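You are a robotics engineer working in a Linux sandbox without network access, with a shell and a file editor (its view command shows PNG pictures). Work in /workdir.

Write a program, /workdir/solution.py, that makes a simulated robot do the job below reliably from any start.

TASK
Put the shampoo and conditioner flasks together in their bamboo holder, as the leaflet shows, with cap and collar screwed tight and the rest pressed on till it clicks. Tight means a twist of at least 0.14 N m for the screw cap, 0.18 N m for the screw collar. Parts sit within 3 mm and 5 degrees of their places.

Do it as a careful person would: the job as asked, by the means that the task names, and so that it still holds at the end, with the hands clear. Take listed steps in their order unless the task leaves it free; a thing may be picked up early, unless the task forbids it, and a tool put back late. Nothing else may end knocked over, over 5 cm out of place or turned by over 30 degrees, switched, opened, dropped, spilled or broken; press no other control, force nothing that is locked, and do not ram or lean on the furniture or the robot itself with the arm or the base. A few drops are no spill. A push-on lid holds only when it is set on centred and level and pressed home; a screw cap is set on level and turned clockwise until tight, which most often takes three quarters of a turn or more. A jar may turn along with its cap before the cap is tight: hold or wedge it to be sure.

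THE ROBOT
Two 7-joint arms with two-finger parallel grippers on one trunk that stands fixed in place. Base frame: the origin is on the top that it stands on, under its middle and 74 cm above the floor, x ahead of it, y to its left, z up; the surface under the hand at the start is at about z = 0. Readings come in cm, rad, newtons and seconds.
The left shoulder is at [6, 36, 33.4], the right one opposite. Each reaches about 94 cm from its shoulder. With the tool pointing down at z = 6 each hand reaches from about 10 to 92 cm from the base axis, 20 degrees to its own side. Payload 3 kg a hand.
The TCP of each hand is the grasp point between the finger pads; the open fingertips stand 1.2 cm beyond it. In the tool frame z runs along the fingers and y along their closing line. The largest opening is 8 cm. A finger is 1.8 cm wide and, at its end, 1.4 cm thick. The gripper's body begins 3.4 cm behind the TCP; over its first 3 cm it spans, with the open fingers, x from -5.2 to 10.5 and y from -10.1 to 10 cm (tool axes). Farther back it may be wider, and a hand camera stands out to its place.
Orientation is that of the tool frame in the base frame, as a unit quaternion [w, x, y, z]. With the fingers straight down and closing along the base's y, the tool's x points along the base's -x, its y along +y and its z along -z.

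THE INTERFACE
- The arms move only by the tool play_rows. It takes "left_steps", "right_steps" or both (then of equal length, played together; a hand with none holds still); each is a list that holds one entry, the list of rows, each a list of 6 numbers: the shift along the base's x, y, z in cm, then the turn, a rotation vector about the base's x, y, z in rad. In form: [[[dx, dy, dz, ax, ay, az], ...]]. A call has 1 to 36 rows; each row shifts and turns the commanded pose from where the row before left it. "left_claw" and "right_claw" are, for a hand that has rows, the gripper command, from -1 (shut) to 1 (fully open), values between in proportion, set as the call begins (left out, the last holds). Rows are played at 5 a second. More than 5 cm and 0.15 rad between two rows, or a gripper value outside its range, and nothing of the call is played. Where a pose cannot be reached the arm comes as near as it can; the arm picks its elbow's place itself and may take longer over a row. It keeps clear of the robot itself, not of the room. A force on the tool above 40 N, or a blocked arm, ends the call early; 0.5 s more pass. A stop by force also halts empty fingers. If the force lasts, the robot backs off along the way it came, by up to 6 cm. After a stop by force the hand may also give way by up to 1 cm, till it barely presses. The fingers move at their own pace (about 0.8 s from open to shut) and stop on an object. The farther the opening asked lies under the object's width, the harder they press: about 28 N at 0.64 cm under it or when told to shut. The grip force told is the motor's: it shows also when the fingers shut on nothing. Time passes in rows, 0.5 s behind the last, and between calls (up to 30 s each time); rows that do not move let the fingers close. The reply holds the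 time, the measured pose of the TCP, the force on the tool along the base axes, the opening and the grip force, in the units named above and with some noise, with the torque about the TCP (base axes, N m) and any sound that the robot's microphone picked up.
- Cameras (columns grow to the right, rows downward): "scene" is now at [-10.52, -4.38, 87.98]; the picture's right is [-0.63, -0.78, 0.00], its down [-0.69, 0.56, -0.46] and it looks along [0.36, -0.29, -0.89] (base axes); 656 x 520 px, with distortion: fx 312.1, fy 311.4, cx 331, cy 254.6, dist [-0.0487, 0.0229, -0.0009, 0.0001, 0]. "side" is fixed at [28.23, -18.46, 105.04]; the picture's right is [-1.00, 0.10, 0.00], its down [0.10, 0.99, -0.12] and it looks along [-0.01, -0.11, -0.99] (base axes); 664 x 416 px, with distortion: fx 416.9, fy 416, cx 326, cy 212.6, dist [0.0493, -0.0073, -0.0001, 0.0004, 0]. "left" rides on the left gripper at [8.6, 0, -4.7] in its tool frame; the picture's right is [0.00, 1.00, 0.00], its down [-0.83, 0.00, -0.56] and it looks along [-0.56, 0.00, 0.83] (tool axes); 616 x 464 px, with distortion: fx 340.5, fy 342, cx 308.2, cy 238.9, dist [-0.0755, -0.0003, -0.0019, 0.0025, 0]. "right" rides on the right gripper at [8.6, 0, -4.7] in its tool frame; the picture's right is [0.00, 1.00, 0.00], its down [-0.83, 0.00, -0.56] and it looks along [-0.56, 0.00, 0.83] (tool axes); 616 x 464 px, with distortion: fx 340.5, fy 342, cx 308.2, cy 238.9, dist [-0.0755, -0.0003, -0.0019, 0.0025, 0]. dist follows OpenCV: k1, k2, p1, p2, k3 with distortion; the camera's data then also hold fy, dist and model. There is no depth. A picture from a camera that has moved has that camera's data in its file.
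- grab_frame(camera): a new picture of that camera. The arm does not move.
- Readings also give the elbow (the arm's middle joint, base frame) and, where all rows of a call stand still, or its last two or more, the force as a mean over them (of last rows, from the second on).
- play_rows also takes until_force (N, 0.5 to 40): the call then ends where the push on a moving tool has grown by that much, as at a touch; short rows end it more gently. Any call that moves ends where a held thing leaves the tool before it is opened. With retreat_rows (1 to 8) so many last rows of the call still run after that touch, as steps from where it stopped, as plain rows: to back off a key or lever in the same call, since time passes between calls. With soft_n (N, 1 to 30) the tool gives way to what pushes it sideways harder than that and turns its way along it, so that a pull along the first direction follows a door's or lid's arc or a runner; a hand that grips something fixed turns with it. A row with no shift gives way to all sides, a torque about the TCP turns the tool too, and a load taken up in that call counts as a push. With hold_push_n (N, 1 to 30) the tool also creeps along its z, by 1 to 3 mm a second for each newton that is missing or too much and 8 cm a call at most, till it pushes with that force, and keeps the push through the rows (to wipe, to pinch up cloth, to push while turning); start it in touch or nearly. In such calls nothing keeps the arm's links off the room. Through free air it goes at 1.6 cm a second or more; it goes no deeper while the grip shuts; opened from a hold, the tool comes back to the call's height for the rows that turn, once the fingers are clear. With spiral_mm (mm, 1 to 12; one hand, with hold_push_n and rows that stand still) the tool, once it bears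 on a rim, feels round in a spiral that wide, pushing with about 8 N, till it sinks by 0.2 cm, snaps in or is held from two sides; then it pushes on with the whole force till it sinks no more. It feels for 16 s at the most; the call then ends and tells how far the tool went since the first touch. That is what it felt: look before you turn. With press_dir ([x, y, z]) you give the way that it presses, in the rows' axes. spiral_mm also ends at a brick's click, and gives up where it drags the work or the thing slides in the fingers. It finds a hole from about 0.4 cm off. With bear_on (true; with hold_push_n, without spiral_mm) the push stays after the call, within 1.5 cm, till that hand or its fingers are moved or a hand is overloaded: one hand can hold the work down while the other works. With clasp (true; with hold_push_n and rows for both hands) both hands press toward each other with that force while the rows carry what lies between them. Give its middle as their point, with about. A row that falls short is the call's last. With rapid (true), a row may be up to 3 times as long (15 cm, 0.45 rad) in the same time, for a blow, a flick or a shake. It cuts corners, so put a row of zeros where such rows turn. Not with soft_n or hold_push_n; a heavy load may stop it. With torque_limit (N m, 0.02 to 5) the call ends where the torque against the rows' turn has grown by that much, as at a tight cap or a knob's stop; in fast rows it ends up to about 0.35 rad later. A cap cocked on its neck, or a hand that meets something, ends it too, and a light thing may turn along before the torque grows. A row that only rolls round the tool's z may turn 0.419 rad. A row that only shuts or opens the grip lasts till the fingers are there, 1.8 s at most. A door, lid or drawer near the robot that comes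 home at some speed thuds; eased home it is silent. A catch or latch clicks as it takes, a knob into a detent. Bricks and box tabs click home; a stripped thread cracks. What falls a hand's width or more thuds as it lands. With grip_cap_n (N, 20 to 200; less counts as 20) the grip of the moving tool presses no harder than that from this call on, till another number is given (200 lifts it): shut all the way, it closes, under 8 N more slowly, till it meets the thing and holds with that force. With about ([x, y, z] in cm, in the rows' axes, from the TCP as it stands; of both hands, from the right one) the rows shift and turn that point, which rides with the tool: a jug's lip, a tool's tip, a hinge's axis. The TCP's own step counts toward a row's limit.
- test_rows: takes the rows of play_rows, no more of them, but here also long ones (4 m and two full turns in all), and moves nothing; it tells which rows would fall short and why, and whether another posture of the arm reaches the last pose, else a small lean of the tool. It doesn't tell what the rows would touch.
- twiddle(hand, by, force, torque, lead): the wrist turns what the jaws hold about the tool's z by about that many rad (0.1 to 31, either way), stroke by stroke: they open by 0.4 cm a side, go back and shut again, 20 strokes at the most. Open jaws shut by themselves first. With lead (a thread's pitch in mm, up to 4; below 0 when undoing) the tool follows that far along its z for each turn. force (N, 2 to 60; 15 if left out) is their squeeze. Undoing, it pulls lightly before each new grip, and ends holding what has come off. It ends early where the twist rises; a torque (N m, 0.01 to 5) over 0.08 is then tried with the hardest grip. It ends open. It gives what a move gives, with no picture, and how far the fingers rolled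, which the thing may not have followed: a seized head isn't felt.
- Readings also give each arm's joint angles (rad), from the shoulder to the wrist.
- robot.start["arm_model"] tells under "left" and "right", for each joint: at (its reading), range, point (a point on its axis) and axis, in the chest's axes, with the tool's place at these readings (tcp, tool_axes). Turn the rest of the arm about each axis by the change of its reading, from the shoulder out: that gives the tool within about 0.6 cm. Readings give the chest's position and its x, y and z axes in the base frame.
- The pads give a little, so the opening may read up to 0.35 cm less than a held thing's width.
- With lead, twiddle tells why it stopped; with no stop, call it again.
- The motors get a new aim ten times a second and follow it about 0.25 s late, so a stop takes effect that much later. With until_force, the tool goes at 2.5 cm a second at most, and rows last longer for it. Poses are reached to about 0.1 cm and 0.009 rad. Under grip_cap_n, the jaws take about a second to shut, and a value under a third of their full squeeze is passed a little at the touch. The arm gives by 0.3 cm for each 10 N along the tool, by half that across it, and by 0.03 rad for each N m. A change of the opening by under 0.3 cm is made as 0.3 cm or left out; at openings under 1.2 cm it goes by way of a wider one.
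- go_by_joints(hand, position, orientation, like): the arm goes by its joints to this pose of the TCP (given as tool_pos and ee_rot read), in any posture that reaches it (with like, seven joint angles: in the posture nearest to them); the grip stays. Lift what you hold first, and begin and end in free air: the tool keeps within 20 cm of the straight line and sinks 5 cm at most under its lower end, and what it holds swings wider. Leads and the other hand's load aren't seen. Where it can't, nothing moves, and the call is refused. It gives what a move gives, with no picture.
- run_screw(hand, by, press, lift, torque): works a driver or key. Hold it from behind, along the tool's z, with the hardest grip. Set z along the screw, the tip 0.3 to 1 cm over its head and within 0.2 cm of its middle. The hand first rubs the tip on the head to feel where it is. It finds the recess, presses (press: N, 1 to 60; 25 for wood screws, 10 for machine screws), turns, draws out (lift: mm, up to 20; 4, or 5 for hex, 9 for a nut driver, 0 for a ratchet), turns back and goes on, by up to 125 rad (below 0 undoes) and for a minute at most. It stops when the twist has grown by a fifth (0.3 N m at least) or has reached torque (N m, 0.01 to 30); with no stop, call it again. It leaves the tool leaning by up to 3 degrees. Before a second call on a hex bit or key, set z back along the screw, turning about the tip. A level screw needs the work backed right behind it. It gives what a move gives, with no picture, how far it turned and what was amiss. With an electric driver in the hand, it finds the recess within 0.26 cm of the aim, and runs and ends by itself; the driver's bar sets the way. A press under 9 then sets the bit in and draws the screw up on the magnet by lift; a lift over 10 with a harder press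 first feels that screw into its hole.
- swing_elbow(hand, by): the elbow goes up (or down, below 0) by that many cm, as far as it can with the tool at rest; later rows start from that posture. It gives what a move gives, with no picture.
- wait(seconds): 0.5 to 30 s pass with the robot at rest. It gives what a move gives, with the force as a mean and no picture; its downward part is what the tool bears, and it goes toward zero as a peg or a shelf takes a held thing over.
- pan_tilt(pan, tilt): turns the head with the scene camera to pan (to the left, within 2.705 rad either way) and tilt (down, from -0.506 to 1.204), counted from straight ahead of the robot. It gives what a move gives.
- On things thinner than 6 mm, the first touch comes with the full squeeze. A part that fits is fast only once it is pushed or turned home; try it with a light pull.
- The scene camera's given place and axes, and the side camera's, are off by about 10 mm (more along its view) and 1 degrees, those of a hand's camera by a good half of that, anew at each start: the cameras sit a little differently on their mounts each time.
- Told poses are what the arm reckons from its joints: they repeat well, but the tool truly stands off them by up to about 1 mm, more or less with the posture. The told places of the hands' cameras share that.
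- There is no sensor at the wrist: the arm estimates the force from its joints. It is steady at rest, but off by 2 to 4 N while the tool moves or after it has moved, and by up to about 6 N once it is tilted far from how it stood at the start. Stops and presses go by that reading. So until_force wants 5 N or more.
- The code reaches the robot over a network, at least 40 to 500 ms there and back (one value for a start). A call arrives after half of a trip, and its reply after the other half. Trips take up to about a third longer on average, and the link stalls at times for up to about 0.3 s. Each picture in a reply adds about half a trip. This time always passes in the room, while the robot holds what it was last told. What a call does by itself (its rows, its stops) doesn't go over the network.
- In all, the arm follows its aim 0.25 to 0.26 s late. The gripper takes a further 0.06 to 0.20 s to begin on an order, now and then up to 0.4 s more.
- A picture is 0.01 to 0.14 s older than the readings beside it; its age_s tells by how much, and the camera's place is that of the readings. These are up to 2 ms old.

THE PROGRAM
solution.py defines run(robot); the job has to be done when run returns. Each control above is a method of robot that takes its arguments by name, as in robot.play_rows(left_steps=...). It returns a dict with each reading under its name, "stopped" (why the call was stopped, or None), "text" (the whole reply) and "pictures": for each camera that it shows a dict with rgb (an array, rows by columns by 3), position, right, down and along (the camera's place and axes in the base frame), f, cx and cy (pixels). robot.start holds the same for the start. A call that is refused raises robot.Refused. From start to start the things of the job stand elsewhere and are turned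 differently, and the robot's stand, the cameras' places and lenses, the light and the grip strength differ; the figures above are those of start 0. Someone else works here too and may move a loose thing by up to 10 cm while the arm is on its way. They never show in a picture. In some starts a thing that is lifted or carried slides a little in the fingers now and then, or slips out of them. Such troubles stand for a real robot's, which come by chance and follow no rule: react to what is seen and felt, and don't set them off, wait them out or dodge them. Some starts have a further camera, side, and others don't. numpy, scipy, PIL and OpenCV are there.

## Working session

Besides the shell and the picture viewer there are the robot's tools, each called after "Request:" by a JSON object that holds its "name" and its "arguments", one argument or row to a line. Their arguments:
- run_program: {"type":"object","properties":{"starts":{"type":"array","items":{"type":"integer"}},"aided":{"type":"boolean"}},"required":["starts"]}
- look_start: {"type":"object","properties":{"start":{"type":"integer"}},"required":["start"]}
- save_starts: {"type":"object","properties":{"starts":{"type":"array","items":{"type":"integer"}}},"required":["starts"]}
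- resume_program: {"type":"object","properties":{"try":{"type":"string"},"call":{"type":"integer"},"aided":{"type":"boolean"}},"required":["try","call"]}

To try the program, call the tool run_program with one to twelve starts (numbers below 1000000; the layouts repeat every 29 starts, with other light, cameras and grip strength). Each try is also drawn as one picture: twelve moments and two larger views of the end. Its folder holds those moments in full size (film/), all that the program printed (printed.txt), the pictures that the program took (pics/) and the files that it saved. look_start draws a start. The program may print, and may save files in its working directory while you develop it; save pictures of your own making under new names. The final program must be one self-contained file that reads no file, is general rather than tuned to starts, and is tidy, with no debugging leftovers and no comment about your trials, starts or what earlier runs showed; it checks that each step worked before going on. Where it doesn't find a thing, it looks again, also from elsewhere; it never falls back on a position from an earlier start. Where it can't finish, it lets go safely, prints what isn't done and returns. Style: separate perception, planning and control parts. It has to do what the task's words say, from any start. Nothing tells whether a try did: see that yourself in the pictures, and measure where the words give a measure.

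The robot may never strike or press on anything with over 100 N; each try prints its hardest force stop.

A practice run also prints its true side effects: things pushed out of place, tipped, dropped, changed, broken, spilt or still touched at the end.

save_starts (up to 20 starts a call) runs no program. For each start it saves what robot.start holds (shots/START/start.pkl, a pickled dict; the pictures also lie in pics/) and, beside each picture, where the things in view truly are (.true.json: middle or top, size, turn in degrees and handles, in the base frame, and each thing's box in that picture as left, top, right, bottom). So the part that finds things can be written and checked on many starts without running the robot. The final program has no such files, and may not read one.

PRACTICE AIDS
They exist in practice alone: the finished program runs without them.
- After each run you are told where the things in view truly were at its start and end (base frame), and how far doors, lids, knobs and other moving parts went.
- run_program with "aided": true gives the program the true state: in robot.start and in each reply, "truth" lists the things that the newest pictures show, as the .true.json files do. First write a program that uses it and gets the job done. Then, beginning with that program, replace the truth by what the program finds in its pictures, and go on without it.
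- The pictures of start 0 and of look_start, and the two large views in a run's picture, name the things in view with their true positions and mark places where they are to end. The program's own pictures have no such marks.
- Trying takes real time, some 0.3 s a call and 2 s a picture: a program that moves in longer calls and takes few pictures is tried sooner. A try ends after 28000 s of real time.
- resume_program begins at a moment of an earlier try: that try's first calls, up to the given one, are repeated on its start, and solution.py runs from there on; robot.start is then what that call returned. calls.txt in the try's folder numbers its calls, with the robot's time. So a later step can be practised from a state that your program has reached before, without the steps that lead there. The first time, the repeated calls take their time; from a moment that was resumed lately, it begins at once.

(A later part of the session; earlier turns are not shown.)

View /tmp/a.png

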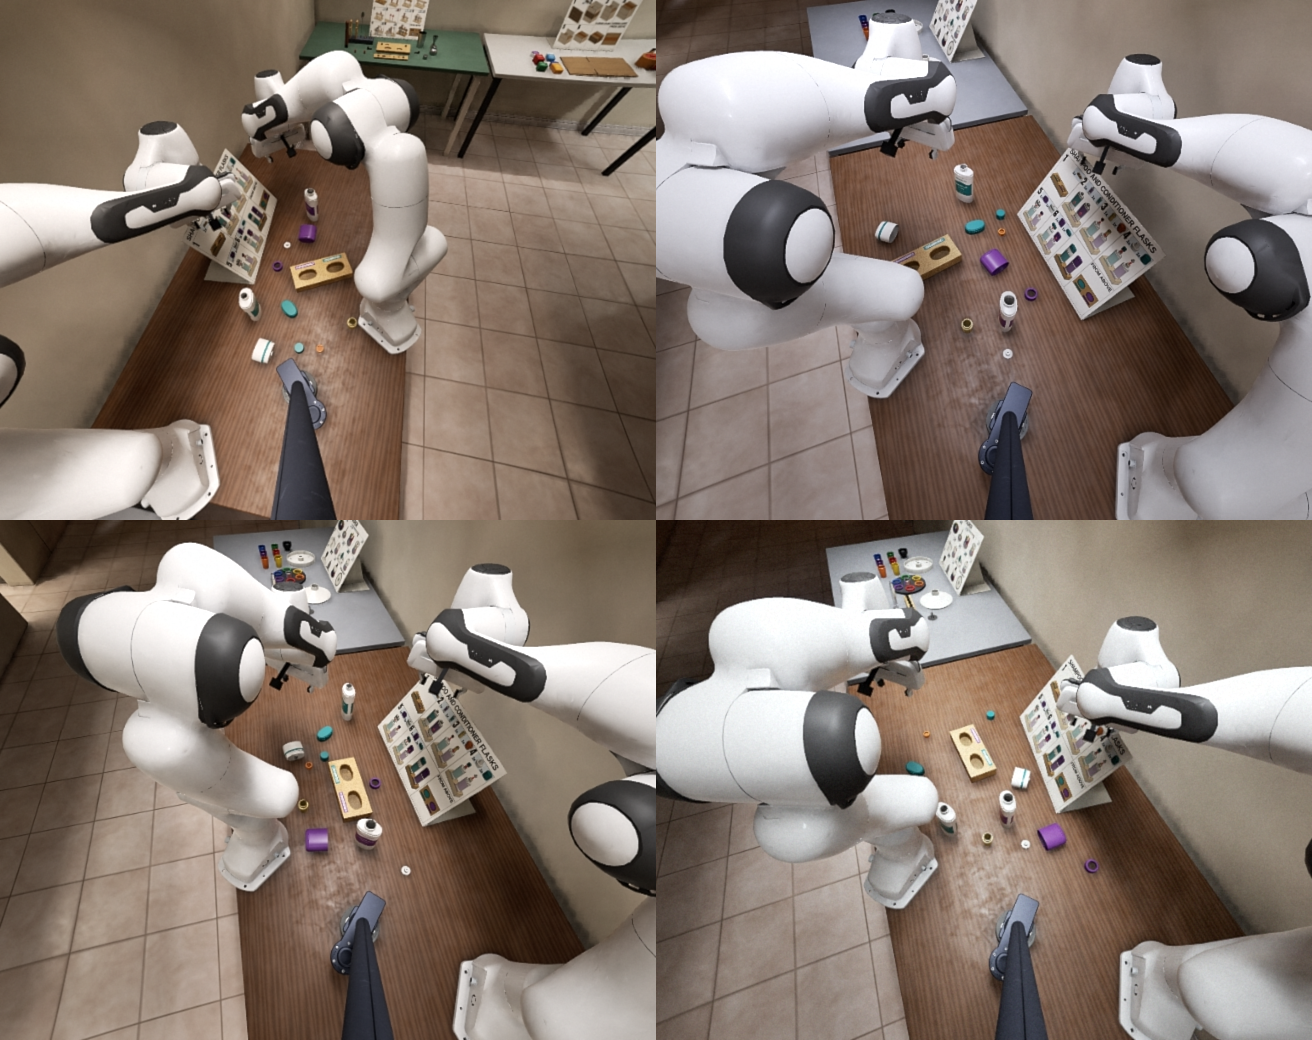

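View /tmp/b.png

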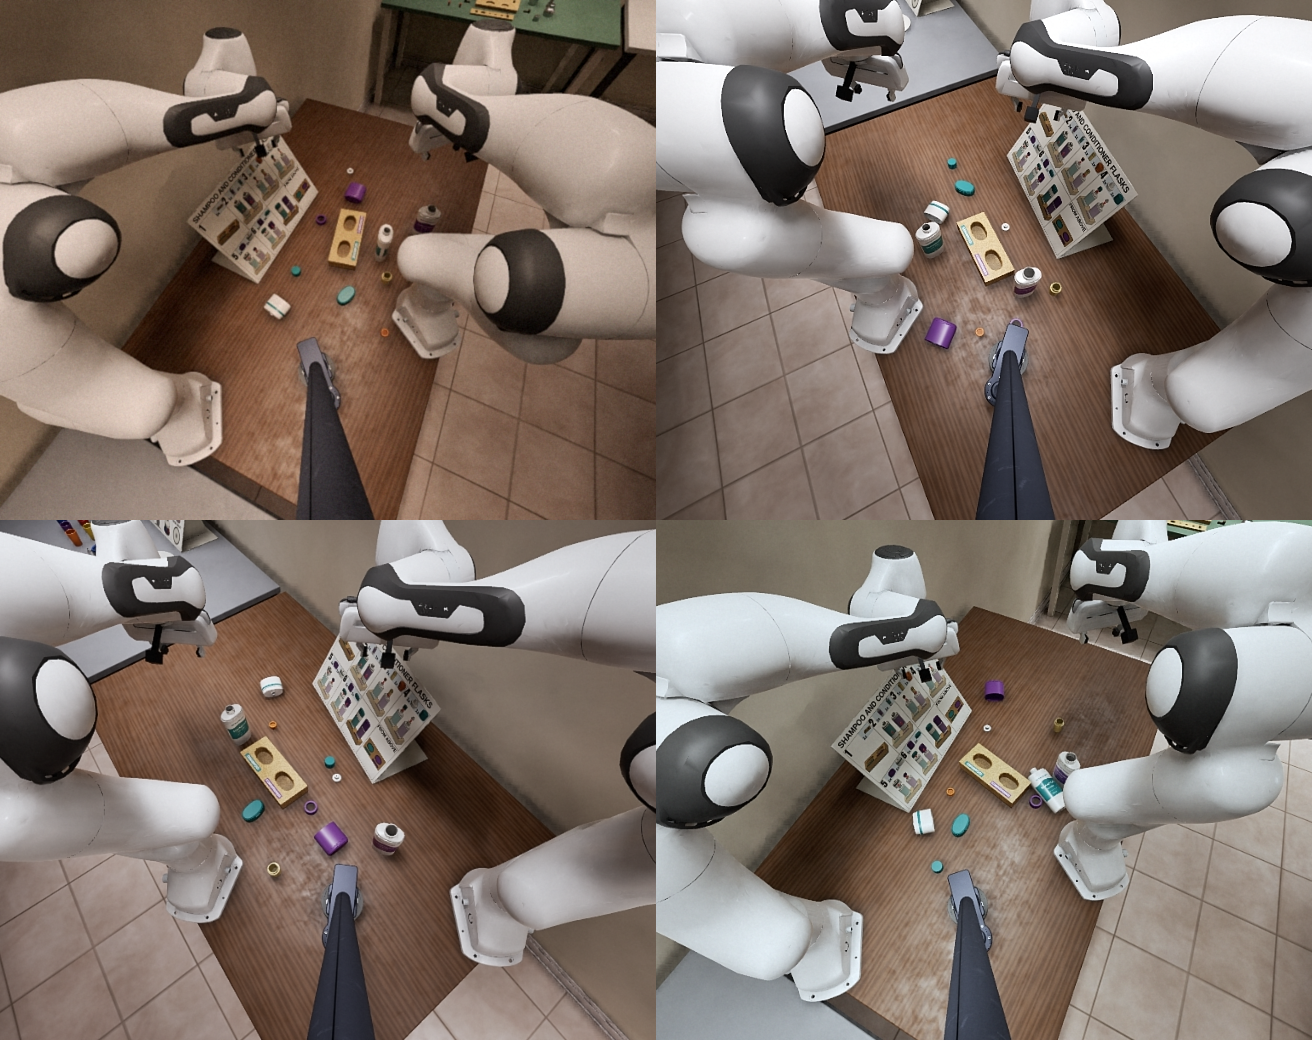

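Request:
{"name": "look_start", "arguments": {
  "start": 28
}}

```text
t: 0.0
left_tool_pos: [54.43, -5.29, 30.27]
left_ee_rot: [0.0, 0.0, 1.0, 0.0]
left_ft_force: [0.0, 0.0, 0.0]
left_torque: [0.0, 0.0, 0.0]
left_opening: 8.02
left_grip_force: 0.1
left_joint angles: [0.695, 0.29, 0.012, 1.759, -0.003, 1.093, 0.709]
left_elbow: [18.99, 25.09, 61.3]
right_tool_pos: [47.41, -50.86, 34.91]
right_ee_rot: [0.0, 0.0, 1.0, 0.0]
right_ft_force: [0.0, 0.0, 0.0]
right_torque: [0.0, 0.0, 0.0]
right_opening: 8.02
right_grip_force: 0.1
right_joint angles: [-0.337, -0.339, -0.007, 2.388, -0.003, 1.093, -0.342]
right_elbow: [3.4, -35.19, 65.89]
chest position: [0.02, 0.0, 33.4]
chest axes: [[1.0, -0.0002, 0.0], [0.0002, 1.0, 0.0], [0.0, 0.0, 1.0]]
head pan, tilt: [-0.316, 1.08]
pictures: runs/003_start28/pics/000_scene.png, runs/003_start28/pics/000_right.png, runs/003_start28/pics/000_left.png, runs/003_start28/pics/000_side.png
```

View /workdir/runs/003_start28/pics/000_side.png

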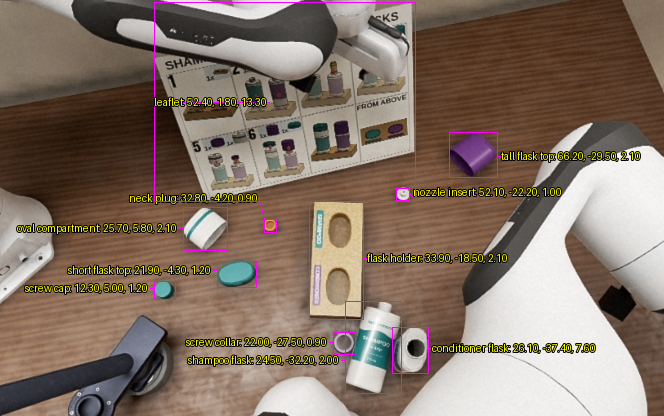

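```bash
cd /workdir; python3 -c "
import pickle,numpy as np
for i in range(31):
    s=pickle.load(open(f'shots/{i}/start.pkl','rb'))
    p=s['pictures']
    print(i,p['side']['position'],p['side']['along'],p['side']['rgb'].shape,p['side']['f'],'|',p['left']['rgb'].shape,p['left']['f'],p['right']['f'],p['left']['dist'],p['scene']['f'], s['left_ee_rot'], s['right_ee_rot'])
"; ls runs/*
```

```text
0 [ 28.23 -18.46 105.04] [-0.0112 -0.1144 -0.9934] (416, 664, 3) 416.9 | (464, 616, 3) 340.5 340.5 [-0.0755 -0.0003 -0.0019  0.0025  0.    ] 312.1 [-0.001, 0.001, 1.0, 0.0] [-0.001, 0.001, 1.0, 0.0]
1 [ 28.21 -17.8  102.27] [-9.000e-04 -1.830e-02 -9.998e-01] (416, 664, 3) 474.7 | (464, 616, 3) 340.5 340.5 [-0.0755 -0.0003 -0.0019  0.0025  0.    ] 267.6 [0.0, 0.0, 1.0, 0.0] [0.0, 0.0, 1.0, 0.0]
2 [ 17.71  19.31 108.27] [ 0.0877  0.1512 -0.9846] (416, 664, 3) 464.5 | (464, 616, 3) 340.5 340.5 [-0.0755 -0.0003 -0.0019  0.0025  0.    ] 325.2 [0.0, 0.0, 1.0, 0.0] [0.0, -0.001, 1.0, 0.0]
3 [ 31.47  15.49 101.96] [ 0.0096  0.032  -0.9994] (416, 664, 3) 352.1 | (464, 616, 3) 340.5 340.5 [-0.0755 -0.0003 -0.0019  0.0025  0.    ] 296.7 [0.0, -0.001, 1.0, 0.0] [0.0, -0.003, 1.0, 0.0]
4 [ 30.41  13.87 103.97] [ 0.0638  0.0492 -0.9967] (416, 664, 3) 489.4 | (464, 616, 3) 340.5 340.5 [-0.0755 -0.0003 -0.0019  0.0025  0.    ] 304.8 [0.0, 0.0, 1.0, 0.0] [0.001, -0.001, 1.0, 0.0]
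5 [  8.52 -26.1  103.86] [ 0.2505 -0.092  -0.9637] (416, 664, 3) 382.4 | (464, 616, 3) 340.5 340.5 [-0.0755 -0.0003 -0.0019  0.0025  0.    ] 293.4 [0.0, 0.0, 1.0, 0.0] [0.0, -0.002, 1.0, 0.0]
6 [ 17.75  -9.78 101.78] [ 0.2522 -0.187  -0.9494] (416, 664, 3) 412.2 | (464, 616, 3) 340.5 340.5 [-0.0755 -0.0003 -0.0019  0.0025  0.    ] 316.1 [0.0, 0.001, 1.0, 0.0] [0.0, 0.0, 1.0, 0.0]
7 [ 15.46 -17.74 101.18] [ 0.1557 -0.009  -0.9878] (416, 664, 3) 513.6 | (464, 616, 3) 340.5 340.5 [-0.0755 -0.0003 -0.0019  0.0025  0.    ] 322.7 [0.0, 0.0, 1.0, 0.0] [0.0, 0.0, 1.0, 0.0]
8 [ 7.43 17.77 97.11] [ 0.2366 -0.0202 -0.9714] (416, 664, 3) 416.3 | (464, 616, 3) 340.5 340.5 [-0.0755 -0.0003 -0.0019  0.0025  0.    ] 317.2 [0.001, -0.001, 1.0, 0.0] [0.0, -0.001, 1.0, 0.0]
9 [ -0.79 -18.9   97.46] [ 0.38   -0.0167 -0.9248] (416, 664, 3) 482.5 | (464, 616, 3) 340.5 340.5 [-0.0755 -0.0003 -0.0019  0.0025  0.    ] 312.9 [0.0, 0.0, 1.0, 0.0] [0.0, 0.0, 1.0, 0.0]
10 [ 55.07  -6.24 102.35] [-0.2752 -0.2192 -0.9361] (416, 664, 3) 507.9 | (464, 616, 3) 340.5 340.5 [-0.0755 -0.0003 -0.0019  0.0025  0.    ] 341.3 [0.0, 0.0, 1.0, -0.001] [0.0, 0.0, 1.0, 0.0]
11 [ -0.11 -18.53  98.56] [ 0.3326 -0.038  -0.9423] (416, 664, 3) 481.8 | (464, 616, 3) 340.5 340.5 [-0.0755 -0.0003 -0.0019  0.0025  0.    ] 343.2 [0.0, 0.0, 1.0, 0.0] [0.0, 0.001, 1.0, 0.0]
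12 [ 20.52 -15.69 102.03] [ 0.1117 -0.0762 -0.9908] (416, 664, 3) 532.6 | (464, 616, 3) 340.5 340.5 [-0.0755 -0.0003 -0.0019  0.0025  0.    ] 350.9 [0.0, 0.0, 1.0, 0.0] [0.0, 0.0, 1.0, 0.0]
13 [ 36.22  14.6  104.34] [-0.0367  0.01   -0.9993] (416, 664, 3) 380.6 | (464, 616, 3) 340.5 340.5 [-0.0755 -0.0003 -0.0019  0.0025  0.    ] 334.3 [0.0, -0.001, 1.0, 0.0] [0.0, 0.0, 1.0, 0.0]
14 [ 30.24 -20.99 103.97] [ 0.0524 -0.0836 -0.9951] (416, 664, 3) 410.5 | (464, 616, 3) 340.5 340.5 [-0.0755 -0.0003 -0.0019  0.0025  0.    ] 355.0 [0.0, 0.0, 1.0, 0.0] [0.0, 0.0, 1.0, 0.0]
15 [ 24.25 -11.08 109.43] [ 0.0574 -0.0958 -0.9937] (416, 664, 3) 442.5 | (464, 616, 3) 340.5 340.5 [-0.0755 -0.0003 -0.0019  0.0025  0.    ] 270.4 [-0.001, 0.0, 1.0, 0.0] [0.0, 0.0, 1.0, 0.0]
16 [ 40.87 -13.73 139.4 ] [ 0.0099 -0.1102 -0.9939] (416, 664, 3) 546.0 | (464, 616, 3) 340.5 340.5 [-0.0755 -0.0003 -0.0019  0.0025  0.    ] 345.3 [0.0, 0.0, 1.0, 0.0] [0.0, 0.0, 1.0, 0.0]
17 [ 45.16 -32.69 105.48] [-0.1438  0.0373 -0.9889] (416, 664, 3) 560.1 | (464, 616, 3) 340.5 340.5 [-0.0755 -0.0003 -0.0019  0.0025  0.    ] 297.3 [0.0, 0.001, 1.0, 0.0] [0.0, 0.0, 1.0, 0.0]
18 [ 34.74  10.9  137.75] [-0.0195  0.1646 -0.9862] (416, 664, 3) 560.1 | (464, 616, 3) 340.5 340.5 [-0.0755 -0.0003 -0.0019  0.0025  0.    ] 291.7 [0.0, 0.0, 1.0, 0.0] [0.0, 0.0, 1.0, 0.0]
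19 [  4.92 -27.69  97.31] [ 0.3727  0.1221 -0.9199] (416, 664, 3) 542.9 | (464, 616, 3) 340.5 340.5 [-0.0755 -0.0003 -0.0019  0.0025  0.    ] 281.9 [0.0, 0.001, 1.0, 0.0] [0.0, 0.0, 1.0, 0.0]
20 [ 3.67 11.12 97.08] [ 0.3095  0.0922 -0.9464] (416, 664, 3) 483.2 | (464, 616, 3) 340.5 340.5 [-0.0755 -0.0003 -0.0019  0.0025  0.    ] 351.1 [0.0, -0.001, 1.0, -0.001] [-0.001, -0.001, 1.0, 0.001]
21 [ 19.66   7.39 101.13] [ 0.1127  0.1656 -0.9797] (416, 664, 3) 555.8 | (464, 616, 3) 340.5 340.5 [-0.0755 -0.0003 -0.0019  0.0025  0.    ] 270.5 [0.001, -0.001, 1.0, 0.0] [0.001, -0.001, 1.0, 0.0]
22 [ 58.73  24.18 102.95] [-0.2865  0.0847 -0.9543] (416, 664, 3) 429.0 | (464, 616, 3) 340.5 340.5 [-0.0755 -0.0003 -0.0019  0.0025  0.    ] 269.0 [0.0, 0.001, 1.0, 0.001] [0.0, -0.001, 1.0, 0.0]
23 [  0.67 -10.59  93.57] [ 0.3053 -0.1541 -0.9397] (416, 664, 3) 413.8 | (464, 616, 3) 340.5 340.5 [-0.0755 -0.0003 -0.0019  0.0025  0.    ] 313.7 [0.0, 0.0, 1.0, 0.0] [0.0, 0.001, 1.0, 0.001]
24 [ 41.82 -22.18 102.24] [-0.1357  0.0158 -0.9906] (416, 664, 3) 392.2 | (464, 616, 3) 340.5 340.5 [-0.0755 -0.0003 -0.0019  0.0025  0.    ] 267.9 [0.0, 0.0, 1.0, 0.0] [0.0, 0.0, 1.0, 0.0]
25 [ 62.03  -7.24 136.12] [-0.219  -0.1473 -0.9645] (416, 664, 3) 560.1 | (464, 616, 3) 340.5 340.5 [-0.0755 -0.0003 -0.0019  0.0025  0.    ] 344.8 [0.0, -0.001, 1.0, 0.0] [0.0, 0.0, 1.0, 0.0]
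26 [ 38.04 -17.9  104.65] [-0.1491 -0.0319 -0.9883] (416, 664, 3) 363.1 | (464, 616, 3) 340.5 340.5 [-0.0755 -0.0003 -0.0019  0.0025  0.    ] 325.5 [0.0, 0.0, 1.0, 0.0] [0.0, 0.001, 1.0, 0.0]
27 [ 35.3   25.32 106.96] [ 0.0175  0.0567 -0.9982] (416, 664, 3) 466.5 | (464, 616, 3) 340.5 340.5 [-0.0755 -0.0003 -0.0019  0.0025  0.    ] 306.1 [0.0, -0.001, 1.0, 0.0] [0.0, 0.0, 1.0, 0.0]
28 [ 12.65 -29.8  103.95] [ 0.268   0.1699 -0.9483] (416, 664, 3) 560.1 | (464, 616, 3) 340.5 340.5 [-0.0755 -0.0003 -0.0019  0.0025  0.    ] 324.3 [0.0, 0.0, 1.0, 0.0] [0.0, 0.0, 1.0, 0.0]
29 [ 3.67 -2.63 98.87] [ 0.2372 -0.2657 -0.9344] (416, 664, 3) 422.7 | (464, 616, 3) 340.5 340.5 [-0.0755 -0.0003 -0.0019  0.0025  0.    ] 317.7 [0.0, 0.0, 1.0, 0.0] [0.0, 0.001, 1.0, 0.0]
30 [ 30.64  -6.32 100.65] [ 0.0111 -0.1409 -0.99  ] (416, 664, 3) 526.6 | (464, 616, 3) 340.5 340.5 [-0.0755 -0.0003 -0.0019  0.0025  0.    ] 278.4 [0.001, 0.001, 1.0, 0.0] [0.0, 0.0, 1.0, 0.0]
pics
```

```bash
mkdir -p /workdir/dev && cd /workdir && cat > dev/explore_base.py <<'E'
import numpy as np, math, time, pickle
from scipy.spatial.transform import Rotation as Rot

CAM_P = np.array([8.6, 0, -4.7])
CAM_R = np.array([[0, 1, 0], [-0.8274, 0, -0.5617], [-0.5617, 0, 0.8274]]).T

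def quat2R(q): return Rot.from_quat([q[1], q[2], q[3], q[0]]).as_matrix()
def R2quat(R):
    x, y, z, w = Rot.from_matrix(R).as_quat(); return [float(w), float(x), float(y), float(z)]
def Rz(a): return Rot.from_rotvec([0, 0, a]).as_matrix()
DOWN = np.diag([-1., 1, -1])
def unit(v): v=np.asarray(v,float); return v/np.linalg.norm(v)

class Rig:
    def __init__(s, robot):
        s.r = robot; s.last = robot.start
    def pose(s, h): return np.array(s.last[h + '_tool_pos'], float), quat2R(s.last[h + '_ee_rot'])
    def call(s, name, **k):
        r = getattr(s.r, name)(**k)
        if 'left_tool_pos' in r: s.last = r
        return r
    def move(s, h, p, R=None, step=4.0, rstep=0.13, **k):
        p0, R0 = s.pose(h)
        if R is None: R = R0
        d = np.asarray(p, float) - p0; rv = Rot.from_matrix(R @ R0.T).as_rotvec()
        n = max(1, int(math.ceil(max(np.linalg.norm(d) / step, np.linalg.norm(rv) / rstep))))
        rows = [list(map(float, np.r_[d, rv] / n))] * n
        for i in range(0, n, 36):
            r = s.call('play_rows', **{h + '_steps': [rows[i:i + 36]]}, **k)
        return r
    def go(s, h, p, R, **k):
        return s.call('go_by_joints', hand=h, position=[float(x) for x in p], orientation=R2quat(R), **k)
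    def grab(s, c): return s.call('grab_frame', camera=c)

def cam_pose(eye, target, down_hint):
    z = unit(np.asarray(target, float) - eye); y = np.asarray(down_hint, float); y = unit(y - z * (y @ z)); x = np.cross(y, z)
    R = np.c_[x, y, z] @ CAM_R.T
    return np.asarray(eye, float) - R @ CAM_P, R
E
cat dev/explore_base.py > solution.py; cat >> solution.py <<'E'

def run(robot):
    g = Rig(robot)
    T = {t['name']: t for t in robot.start['truth']} if isinstance(robot.start['truth'], list) else None
    print(robot.start['truth'])
    L = np.array([60., -2, 13.3]); yaw = math.radians(-36)
    ax = np.array([math.cos(yaw), math.sin(yaw), 0]); n = np.array([ax[1], -ax[0], 0])
    r = g.move('left', [35, 30, 45]); print(r['text']); print(r.keys(), r['pictures'].keys())
    nn = unit(n * 0.85 + np.array([0, 0, 0.5]))
    for off, up, dist in [(0, 0, 33), (-10, 5, 21), (10, 5, 21), (10,-5,23), (-10,-5,23)]:
        tgt = L + ax * off + n * 2 + np.array([0, 0, up]) - n*up*0.5
        eye = tgt + nn * dist + np.array([0,0,4.])
        p, R = cam_pose(eye, tgt, [0, 0, 1])
        print(p, R)
        r = g.move('right', p, R); print(r['text'])
        r = g.grab('right'); print(r['text'], r.keys())
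E
```

```text
(no output)
```

Request:
{"name": "run_program", "arguments": {
  "starts": [0],
  "aided": true
}}

```text
start 0: the program ran to its end; ended at 14 s after 11 calls; force stops 0; side effects: none; picture: runs/004_start0/film.png
truly, at the start (base frame, cm): flask holder middle [29.8, -22.0, 2.1], turned -45.0 degrees; shampoo flask middle [18.2, -6.6, 7.6], turned 43.0 degrees; conditioner flask middle [44.3, -39.0, 7.6], turned -147.0 degrees; inner vial middle [46.0, -28.6, 2.4], turned -95.0 degrees; neck plug middle [37.7, -10.6, 0.9], turned 162.0 degrees; screw cap middle [13.5, -24.9, 1.2], turned 24.0 degrees; oval compartment middle [7.4, -16.1, 2.1], turned 137.0 degrees; short flask top middle [11.6, 1.3, 1.2], turned -152.0 degrees; nozzle insert middle [20.3, -31.1, 1.0], turned -135.0 degrees; screw collar middle [45.5, -50.0, 0.9], turned 138.0 degrees; tall flask top middle [29.2, -42.3, 2.1], turned -81.0 degrees; leaflet middle [60.0, -2.0, 13.3], turned -36.0 degrees
truly, at the end (base frame, cm): flask holder middle [29.8, -22.0, 2.1], turned -45.0 degrees; shampoo flask middle [18.2, -6.6, 7.6], turned 43.0 degrees; conditioner flask middle [44.3, -39.0, 7.6], turned -147.0 degrees; inner vial middle [46.0, -28.6, 2.4], turned -95.0 degrees; neck plug middle [37.7, -10.6, 0.9], turned 162.0 degrees; screw cap middle [13.5, -24.9, 1.2], turned 24.0 degrees; oval compartment middle [7.4, -16.1, 2.1], turned 137.0 degrees; short flask top middle [11.6, 1.3, 1.2], turned -152.0 degrees; nozzle insert middle [20.3, -31.1, 1.0], turned -135.0 degrees; screw collar middle [45.5, -50.0, 0.9], turned 138.0 degrees; tall flask top middle [29.2, -42.3, 2.1], turned -81.0 degrees; leaflet middle [60.0, -2.0, 13.3], turned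 -36.0 degrees
ght_grip_force: 0.0
right_joint angles: [0.079, 0.115, 0.257, 2.061, 0.211, 0.744, -0.752]
right_elbow: [17.31, -33.01, 63.9]
right joints allow a turn about the tool's z of: [2.793, -2.967]
chest position: [-0.0, 0.0, 33.38]
chest axes: [[1.0, -0.0001, -0.0001], [0.0001, 1.0, 0.0], [0.0001, 0.0, 1.0]]
head pan, tilt: [-0.675, 1.098]
taken dict_keys(['stopped', 'text', 'taken', 'truth', 'pictures'])
[ 59.44497195 -19.77694674  22.06824449] [[-5.60547915e-01 -8.09016994e-01  1.76949923e-01]
 [-7.71528016e-01  5.87785252e-01  2.43550674e-01]
 [-3.01045189e-01  2.77555756e-17 -9.53661074e-01]]
t: 11.7
left_tool_pos: [35.01, 30.05, 44.99]
left_ee_rot: [-0.001, 0.001, 1.0, 0.0]
left_ft_force: [-0.7, -2.0, -1.5]
left_torque: [0.32, -0.04, 0.06]
left_opening: 8.0
left_grip_force: 0.1
left_joint angles: [0.456, -0.859, -0.173, 2.492, -0.129, 1.503, 0.351]
left_elbow: [-10.09, 45.48, 60.19]
right_tool_pos: [59.51, -19.59, 22.15]
right_ee_rot: [0.136, -0.45, 0.88, 0.065]
right_ft_force: [-0.9, 0.7, 0.7]
right_torque: [-0.14, -0.11, 0.01]
right_opening: 8.0
right_grip_force: 0.1
right_joint angles: [0.037, 0.105, 0.246, 2.328, 0.328, 0.49, -0.941]
right_elbow: [17.2, -33.59, 64.0]
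right joints allow a turn about the tool's z of: [2.967, -2.793]
chest position: [-0.0, 0.0, 33.38]
chest axes: [[1.0, 0.0, 0.0], [0.0, 1.0, 0.0], [0.0, 0.0, 1.0]]
head pan, tilt: [-0.675, 1.098]
taken dict_keys(['stopped', 'text', 'taken', 'truth', 'pictures'])
[43.26463206 -8.02124169 22.06824449] [[-5.60547915e-01 -8.09016994e-01  1.76949923e-01]
 [-7.71528016e-01  5.87785252e-01  2.43550674e-01]
 [-3.01045189e-01  2.77555756e-17 -9.53661074e-01]]
t: 13.6
left_tool_pos: [34.99, 30.05, 44.99]
left_ee_rot: [-0.001, 0.001, 1.0, 0.0]
left_ft_force: [-0.5, -2.0, -1.3]
left_torque: [0.31, 0.0, 0.04]
left_opening: 8.0
left_grip_force: 0.0
left_joint angles: [0.456, -0.859, -0.173, 2.492, -0.129, 1.503, 0.351]
left_elbow: [-10.09, 45.48, 60.19]
right_tool_pos: [43.16, -8.06, 22.03]
right_ee_rot: [0.135, -0.447, 0.882, 0.069]
right_ft_force: [-0.4, -0.8, 0.9]
right_torque: [0.14, -0.17, 0.07]
right_opening: 8.0
right_grip_force: 0.1
right_joint angles: [0.229, -0.168, 0.447, 2.665, 0.429, 0.363, -0.641]
right_elbow: [7.19, -32.11, 65.8]
right joints allow a turn about the tool's z of: [3.142, -3.142]
chest position: [-0.01, 0.0, 33.38]
chest axes: [[1.0, 0.0, 0.0], [0.0, 1.0, 0.0], [0.0, 0.0, 1.0]]
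head pan, tilt: [-0.675, 1.098]
taken dict_keys(['stopped', 'text', 'taken', 'truth', 'pictures'])
```

```bash
cd /workdir; ls -R runs/004_start0; head -c 5000 runs/004_start0/printed.txt | tail -c 3000; cat runs/004_start0/calls.txt
```

```text
runs/004_start0:
calls.txt
film
film.png
pics
printed.txt
solution.py

runs/004_start0/film:
00_0s.png
01_0s.png
02_5s.png
03_5s.png
04_5s.png
05_5s.png
06_12s.png
07_12s.png
08_12s.png
09_12s.png
10_14s.png
11_14s.png

runs/004_start0/pics:
000_left.json
000_left.png
000_right.json
000_right.png
000_scene.json
000_scene.png
000_side.json
000_side.png
004_right.json
004_right.png
006_right.json
006_right.png
008_right.json
008_right.png
011_right.json
011_right.png
013_right.json
013_right.png
, -0.3]
right_torque: [0.0, -0.13, 0.09]
right_opening: 8.0
right_grip_force: 0.0
right_joint angles: [-0.459, -0.398, 0.017, 2.583, 0.009, 0.958, -0.447]
right_elbow: [1.91, -33.81, 65.71]
left joints allow a turn about the tool's z of: [5.061, -3.142]
chest position: [-0.0, 0.0, 33.38]
chest axes: [[1.0, 0.0001, 0.0], [-0.0001, 1.0, 0.0], [0.0, 0.0, 1.0]]
head pan, tilt: [-0.675, 1.098]
dict_keys(['stopped', 'text', 't', 'left_tool_pos', 'left_ee_rot', 'left_ft_force', 'left_torque', 'left_opening', 'left_grip_force', 'left_joint angles', 'left_elbow', 'right_tool_pos', 'right_ee_rot', 'right_ft_force', 'right_torque', 'right_opening', 'right_grip_force', 'right_joint angles', 'right_elbow', "left joints allow a turn about the tool's z of", 'chest position', 'chest axes', 'head pan, tilt', 'truth', 'pictures']) dict_keys([])
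[ 47.79683824 -18.79621122  32.51271313] [[-0.55326579 -0.80901699  0.19855026]
 [-0.76150503  0.58778525  0.27328098]
 [-0.33779387  0.         -0.94127199]]
t: 5.0
left_tool_pos: [35.01, 30.06, 45.0]
left_ee_rot: [-0.001, 0.001, 1.0, 0.0]
left_ft_force: [-0.6, -2.1, -1.8]
left_torque: [0.29, -0.03, 0.02]
left_opening: 8.0
left_grip_force: 0.1
left_joint angles: [0.456, -0.859, -0.173, 2.492, -0.131, 1.503, 0.351]
left_elbow: [-10.09, 45.48, 60.19]
right_tool_pos: [47.8, -18.78, 32.47]
right_ee_rot: [0.153, -0.449, 0.877, 0.076]
right_ft_force: [-1.2, -0.9, 0.2]
right_torque: [0.08, -0.08, -0.09]
right_opening: 8.0
right_grip_force: 0.0
right_joint angles: [0.178, -0.41, 0.171, 2.597, 0.405, 0.698, -0.881]
right_elbow: [0.69, -35.51, 65.61]
right joints allow a turn about the tool's z of: [3.491, -3.84]
chest position: [-0.0, 0.0, 33.38]
chest axes: [[1.0, 0.0, -0.0001], [0.0, 1.0, 0.0], [0.0001, 0.0, 1.0]]
head pan, tilt: [-0.675, 1.098]
taken dict_keys(['stopped', 'text', 'taken', 'truth', 'pictures'])
[47.2033907  -2.60000551 30.94161574] [[-5.62583523e-01 -8.09016994e-01  1.70367307e-01]
 [-7.74329790e-01  5.87785252e-01  2.34490481e-01]
 [-2.89846174e-01  5.55111512e-17 -9.57124258e-01]]
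t: 7.7
left_tool_pos: [35.01, 30.05, 44.99]
left_ee_rot: [-0.001, 0.001, 1.0, 0.0]
left_ft_force: [-0.6, -1.9, -1.5]
left_torque: [0.31, -0.04, 0.06]
left_opening: 8.0
left_grip_force: 0.0
left_joint angles: [0.456, -0.859, -0.173, 2.492, -0.129, 1.503, 0.351]
left_elbow: [-10.09, 45.48, 60.19]
right_tool_pos: [47.21, -2.74, 30.95]
right_ee_rot: [0.133, -0.447, 0.882, 0.068]
right_ft_force: [-0.7, 0.3, 0.9]
right_torque: [-0.12, -0.06, -0.05]
right_opening: 8.0
right_grip_force: 0.0
right_joint angles: [0.229, -0.161, 0.435, 2.388, 0.255, 0.625, -0.454]
right_elbow: [7.52, -32.09, 65.8]
right joints allow a turn about the tool's z of: [2.618, -3.142]
chest position: [-0.0, 0.0, 33.38]
chest axes: [[1.0, 0.0, 0.0], [0.0, 1.0, 0.0], [0.0, 0.0, 1.0]]
head pan, tilt: [-0.675, 1.098]
taken dict_keys(['stopped', 'text', 'taken', 'truth', 'pictures'])
[ 63.38373059 -14.35571056  30.94161574] [[-5.62583523e-01 -8.09016994e-01  1.70367307e-01]1 2.6 s play_rows
2 5.0 s play_rows
3 5.2 s grab_frame
4 7.7 s play_rows
5 7.8 s grab_frame
6 9.5 s play_rows
7 9.6 s grab_frame
8 11.7 s play_rows
9 11.8 s grab_frame
10 13.6 s play_rows
11 13.8 s grab_frame
```

```bash
cd /workdir; python3 -c "
import cv2,numpy as np
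ims=[cv2.imread(f'runs/004_start0/pics/{i:03d}_right.png')[::-1,::-1] for i in (4,6,8,11,13)]
cv2.imwrite('/tmp/a.png',cv2.resize(ims[0],None,fx=2.2,fy=2.2,interpolation=cv2.INTER_CUBIC))
cv2.imwrite('/tmp/b.png',cv2.resize(np.vstack([np.hstack([ims[1],ims[2]]),np.hstack([ims[4],ims[3]])]),None,fx=1.5,fy=1.5,interpolation=cv2.INTER_CUBIC))
"
```

```text
(no output)
```

View /tmp/a.png

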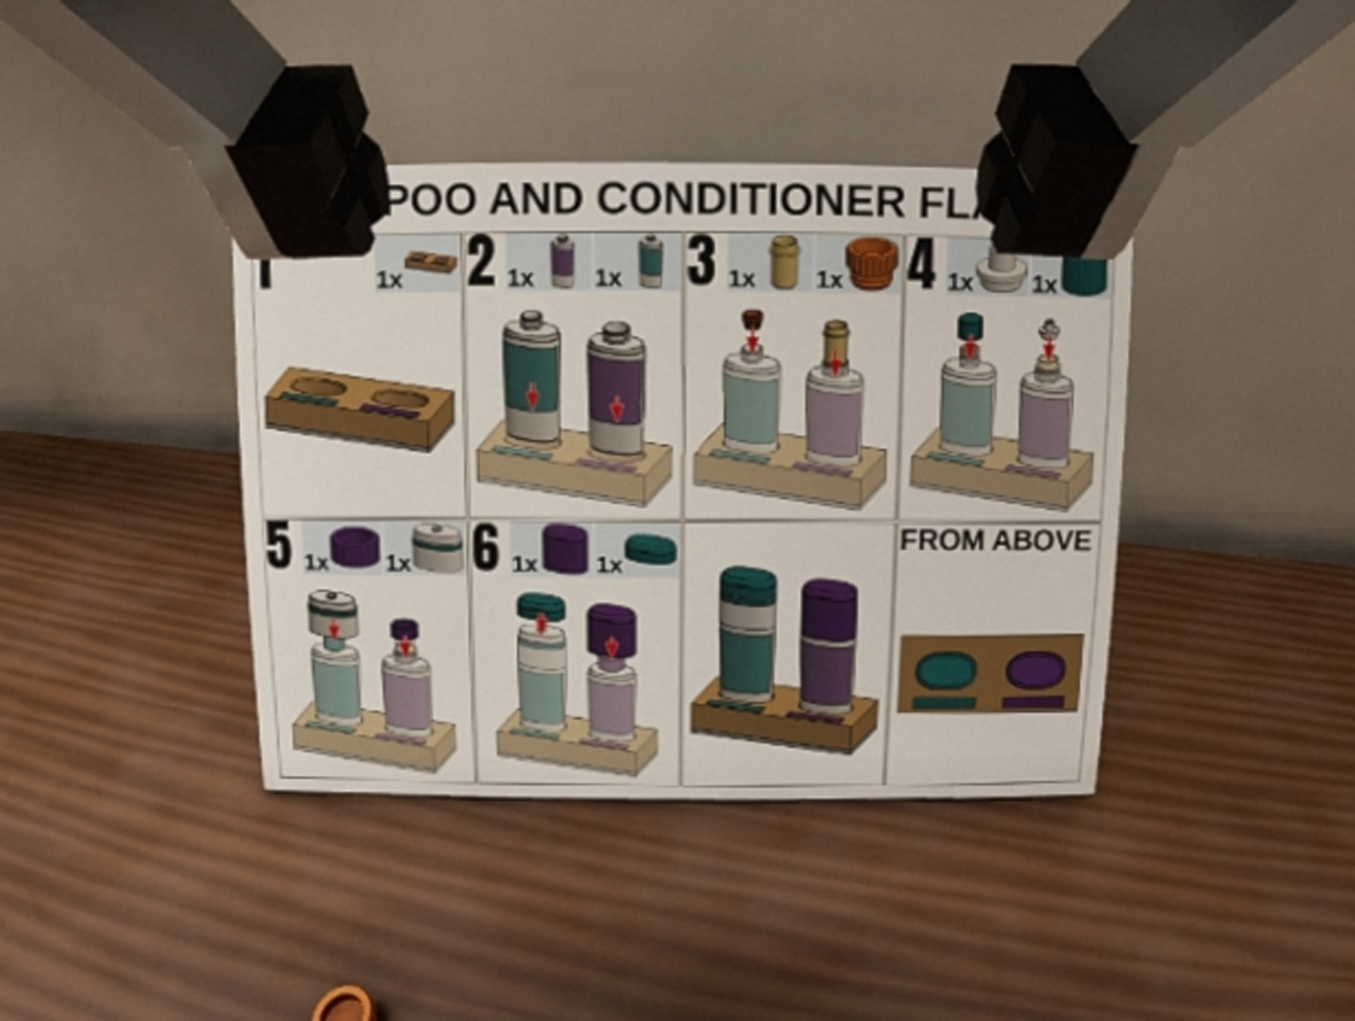

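View /tmp/b.png

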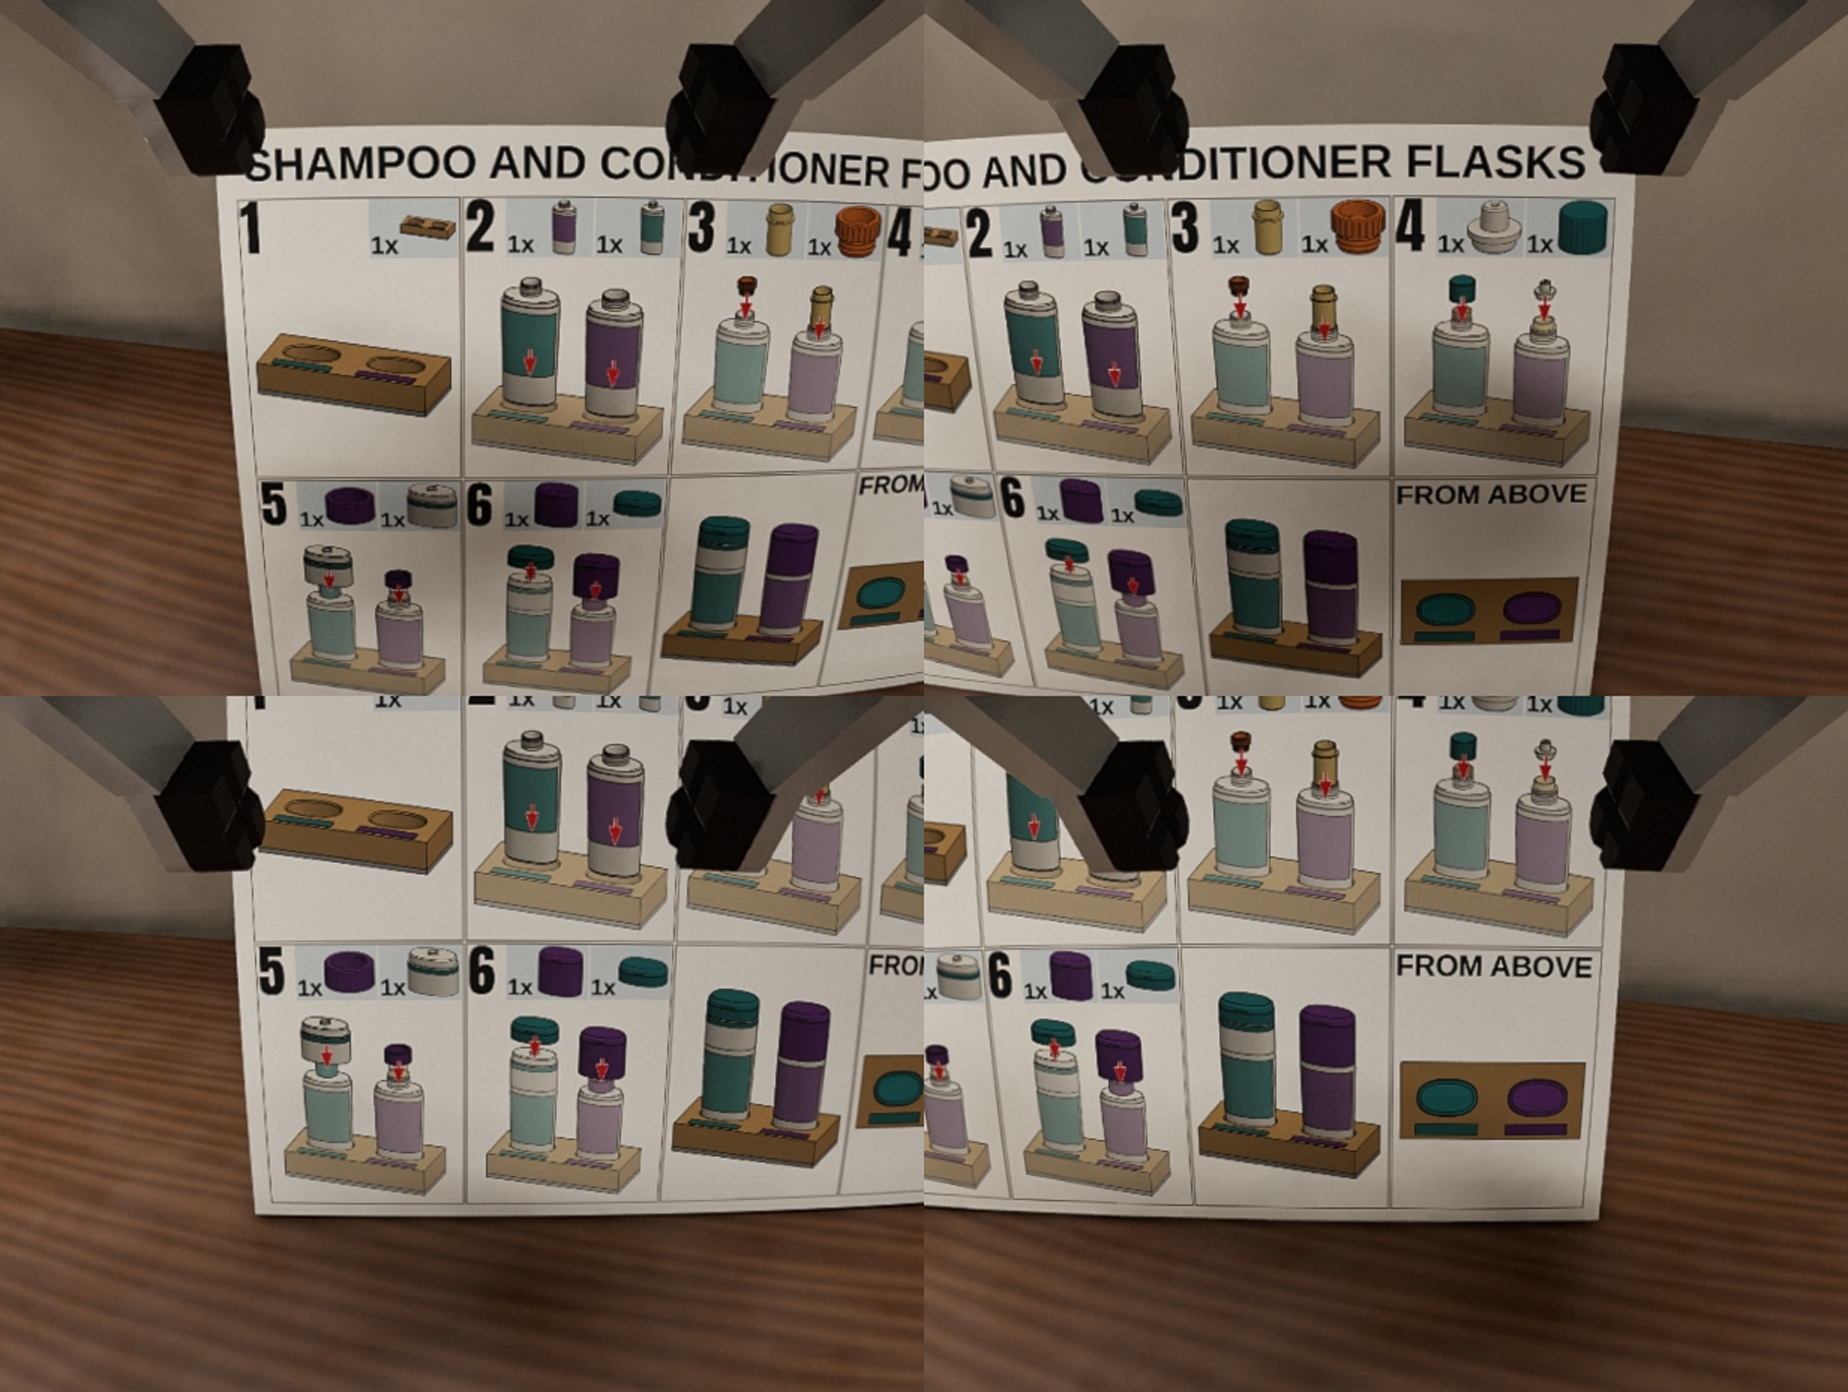

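```bash
cd /workdir && cat > dev/kin0.py <<'E'
import numpy as np, math, pickle, cv2, sys
sys.path.insert(0,'dev')
from explore_base import *
pi=math.pi
DH=[(0,33.4,0),(0,0,-pi/2),(0,31.6,pi/2),(8.25,0,pi/2),(-8.25,38.4,-pi/2),(0,0,pi/2),(8.8,0,pi/2)]
def std(h,q):
    q=np.array(q,float); s=1 if h=='right' else -1
    return np.array([s*q[0],q[1],s*q[2],-q[3],s*q[4],pi-q[5],s*(q[6]+pi/4)])
def frames(h,q):
    T=np.eye(4); T[:3,3]=[6,36 if h=='left' else -36,0]; out=[T]
    for (a,d,al),t in zip(DH,std(h,q)):
        ca,sa,ct,st=math.cos(al),math.sin(al),math.cos(t),math.sin(t)
        T=T@np.array([[ct,-st,0,a],[st*ca,ct*ca,-sa,-sa*d],[st*sa,ct*sa,ca,ca*d],[0,0,0,1]]); out.append(T)
    return out
SPH=[(0,0,0,5,8),(1,0,-8,0,6),(1,0,-3,0,6),(1,0,0,-12,6),(1,0,0,-17,6),(2,0,0,3,6),(2,0,0,8,6),(2,0,-12,0,6),(2,0,-17,0,6),
(3,0,0,-10,6),(3,0,0,-6,5),(3,8,6,0,5.5),(3,8,2,0,5.5),(4,-8,9.5,0,6),(4,0,0,2,5.5),(4,0,0,6,5.5),(4,-8,6,0,5.5),
(5,0,5.5,0,6),(5,0,7.5,0,6),(5,0,0,-22,6),(5,0,5,-18,5),(5,0,8,-14,3.3),(5,0,8.5,-11,3.3),(5,0,9,-8,3.3),(5,0,9.5,-5,3.3),
(6,0,0,0,5),(6,8,-1,0,5),(6,8,3.5,0,5.2),(7,0,0,7,5),(7,2,4,8,2.5),(7,4,2,8,2.5),(7,4,6,8.5,2),(7,6,4,8.5,2)]
def proj(p,X):
    R=np.array([p['right'],p['down'],p['along']]); K=np.array([[p['f'],0,p['cx']],[0,p.get('fy',p['f']),p['cy']],[0,0,1]])
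    Y=(np.atleast_2d(X)-p['position'])@R.T
    return cv2.projectPoints(Y,np.zeros(3),np.zeros(3),K,np.array(p['dist'],float))[0][:,0],Y[:,2]
if __name__=='__main__':
    for i in (0,2,5,13):
        s=pickle.load(open(f'shots/{i}/start.pkl','rb'))
        for h in ('left','right'):
            F=frames(h,s['arm_model'][h]['at']); R=quat2R(s[h+'_ee_rot'])
            print(h,np.round(F[7][:3,:3].T@(np.array(s[h+'_tool_pos'])-F[7][:3,3]),2),np.round(Rot.from_matrix(F[7][:3,:3].T@R).as_rotvec(),3))
    ims=[]
    for i,c in ((2,'scene'),(5,'scene'),(16,'side'),(18,'side')):
        s=pickle.load(open(f'shots/{i}/start.pkl','rb')); p=s['pictures'][c]; im=p['rgb'][...,::-1].copy()
        for h in ('left','right'):
            F=frames(h,s['arm_model'][h]['at'])
            for l,x,y,z,r in SPH:
                uv,d=proj(p,(F[l]@[x,y,z,1])[:3])
                if d[0]>5 and abs(uv).max()<2000: cv2.circle(im,tuple(int(v) for v in uv[0]),int(r*p['f']/d[0]),(0,0,255),1)
        for x in range(-10,11,5):
            for y in range(-10,11,5):
                uv,d=proj(p,[x,y,0.]); cv2.circle(im,tuple(int(v) for v in uv[0]),1,(0,255,0),-1)
        ims.append(cv2.resize(im,(656,im.shape[0])))
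    cv2.imwrite('/tmp/a.png',np.vstack([np.hstack(ims[:2]),np.hstack(ims[2:])]))
E
python3 dev/kin0.py
```

```text
left [ 1.000e-02 -1.000e-02  2.069e+01] [ 1.000e-03 -0.000e+00 -2.356e+00]
right [-1.000e-02 -1.000e-02  2.072e+01] [-1.000e-03  2.000e-03  2.357e+00]
left [ 0.   -0.04 20.72] [-0.     0.    -2.356]
right [-1.00e-02 -1.00e-02  2.07e+01] [-0.000e+00 -1.000e-03  2.355e+00]
left [-1.000e-02  2.000e-02  2.067e+01] [-0.000e+00 -1.000e-03 -2.356e+00]
right [-1.00e-02 -0.00e+00  2.07e+01] [-0.    -0.     2.356]
left [ 3.00e-02 -2.00e-02  2.07e+01] [ 0.    -0.    -2.356]
right [-1.000e-02  0.000e+00  2.071e+01] [ 0.    -0.     2.357]
```

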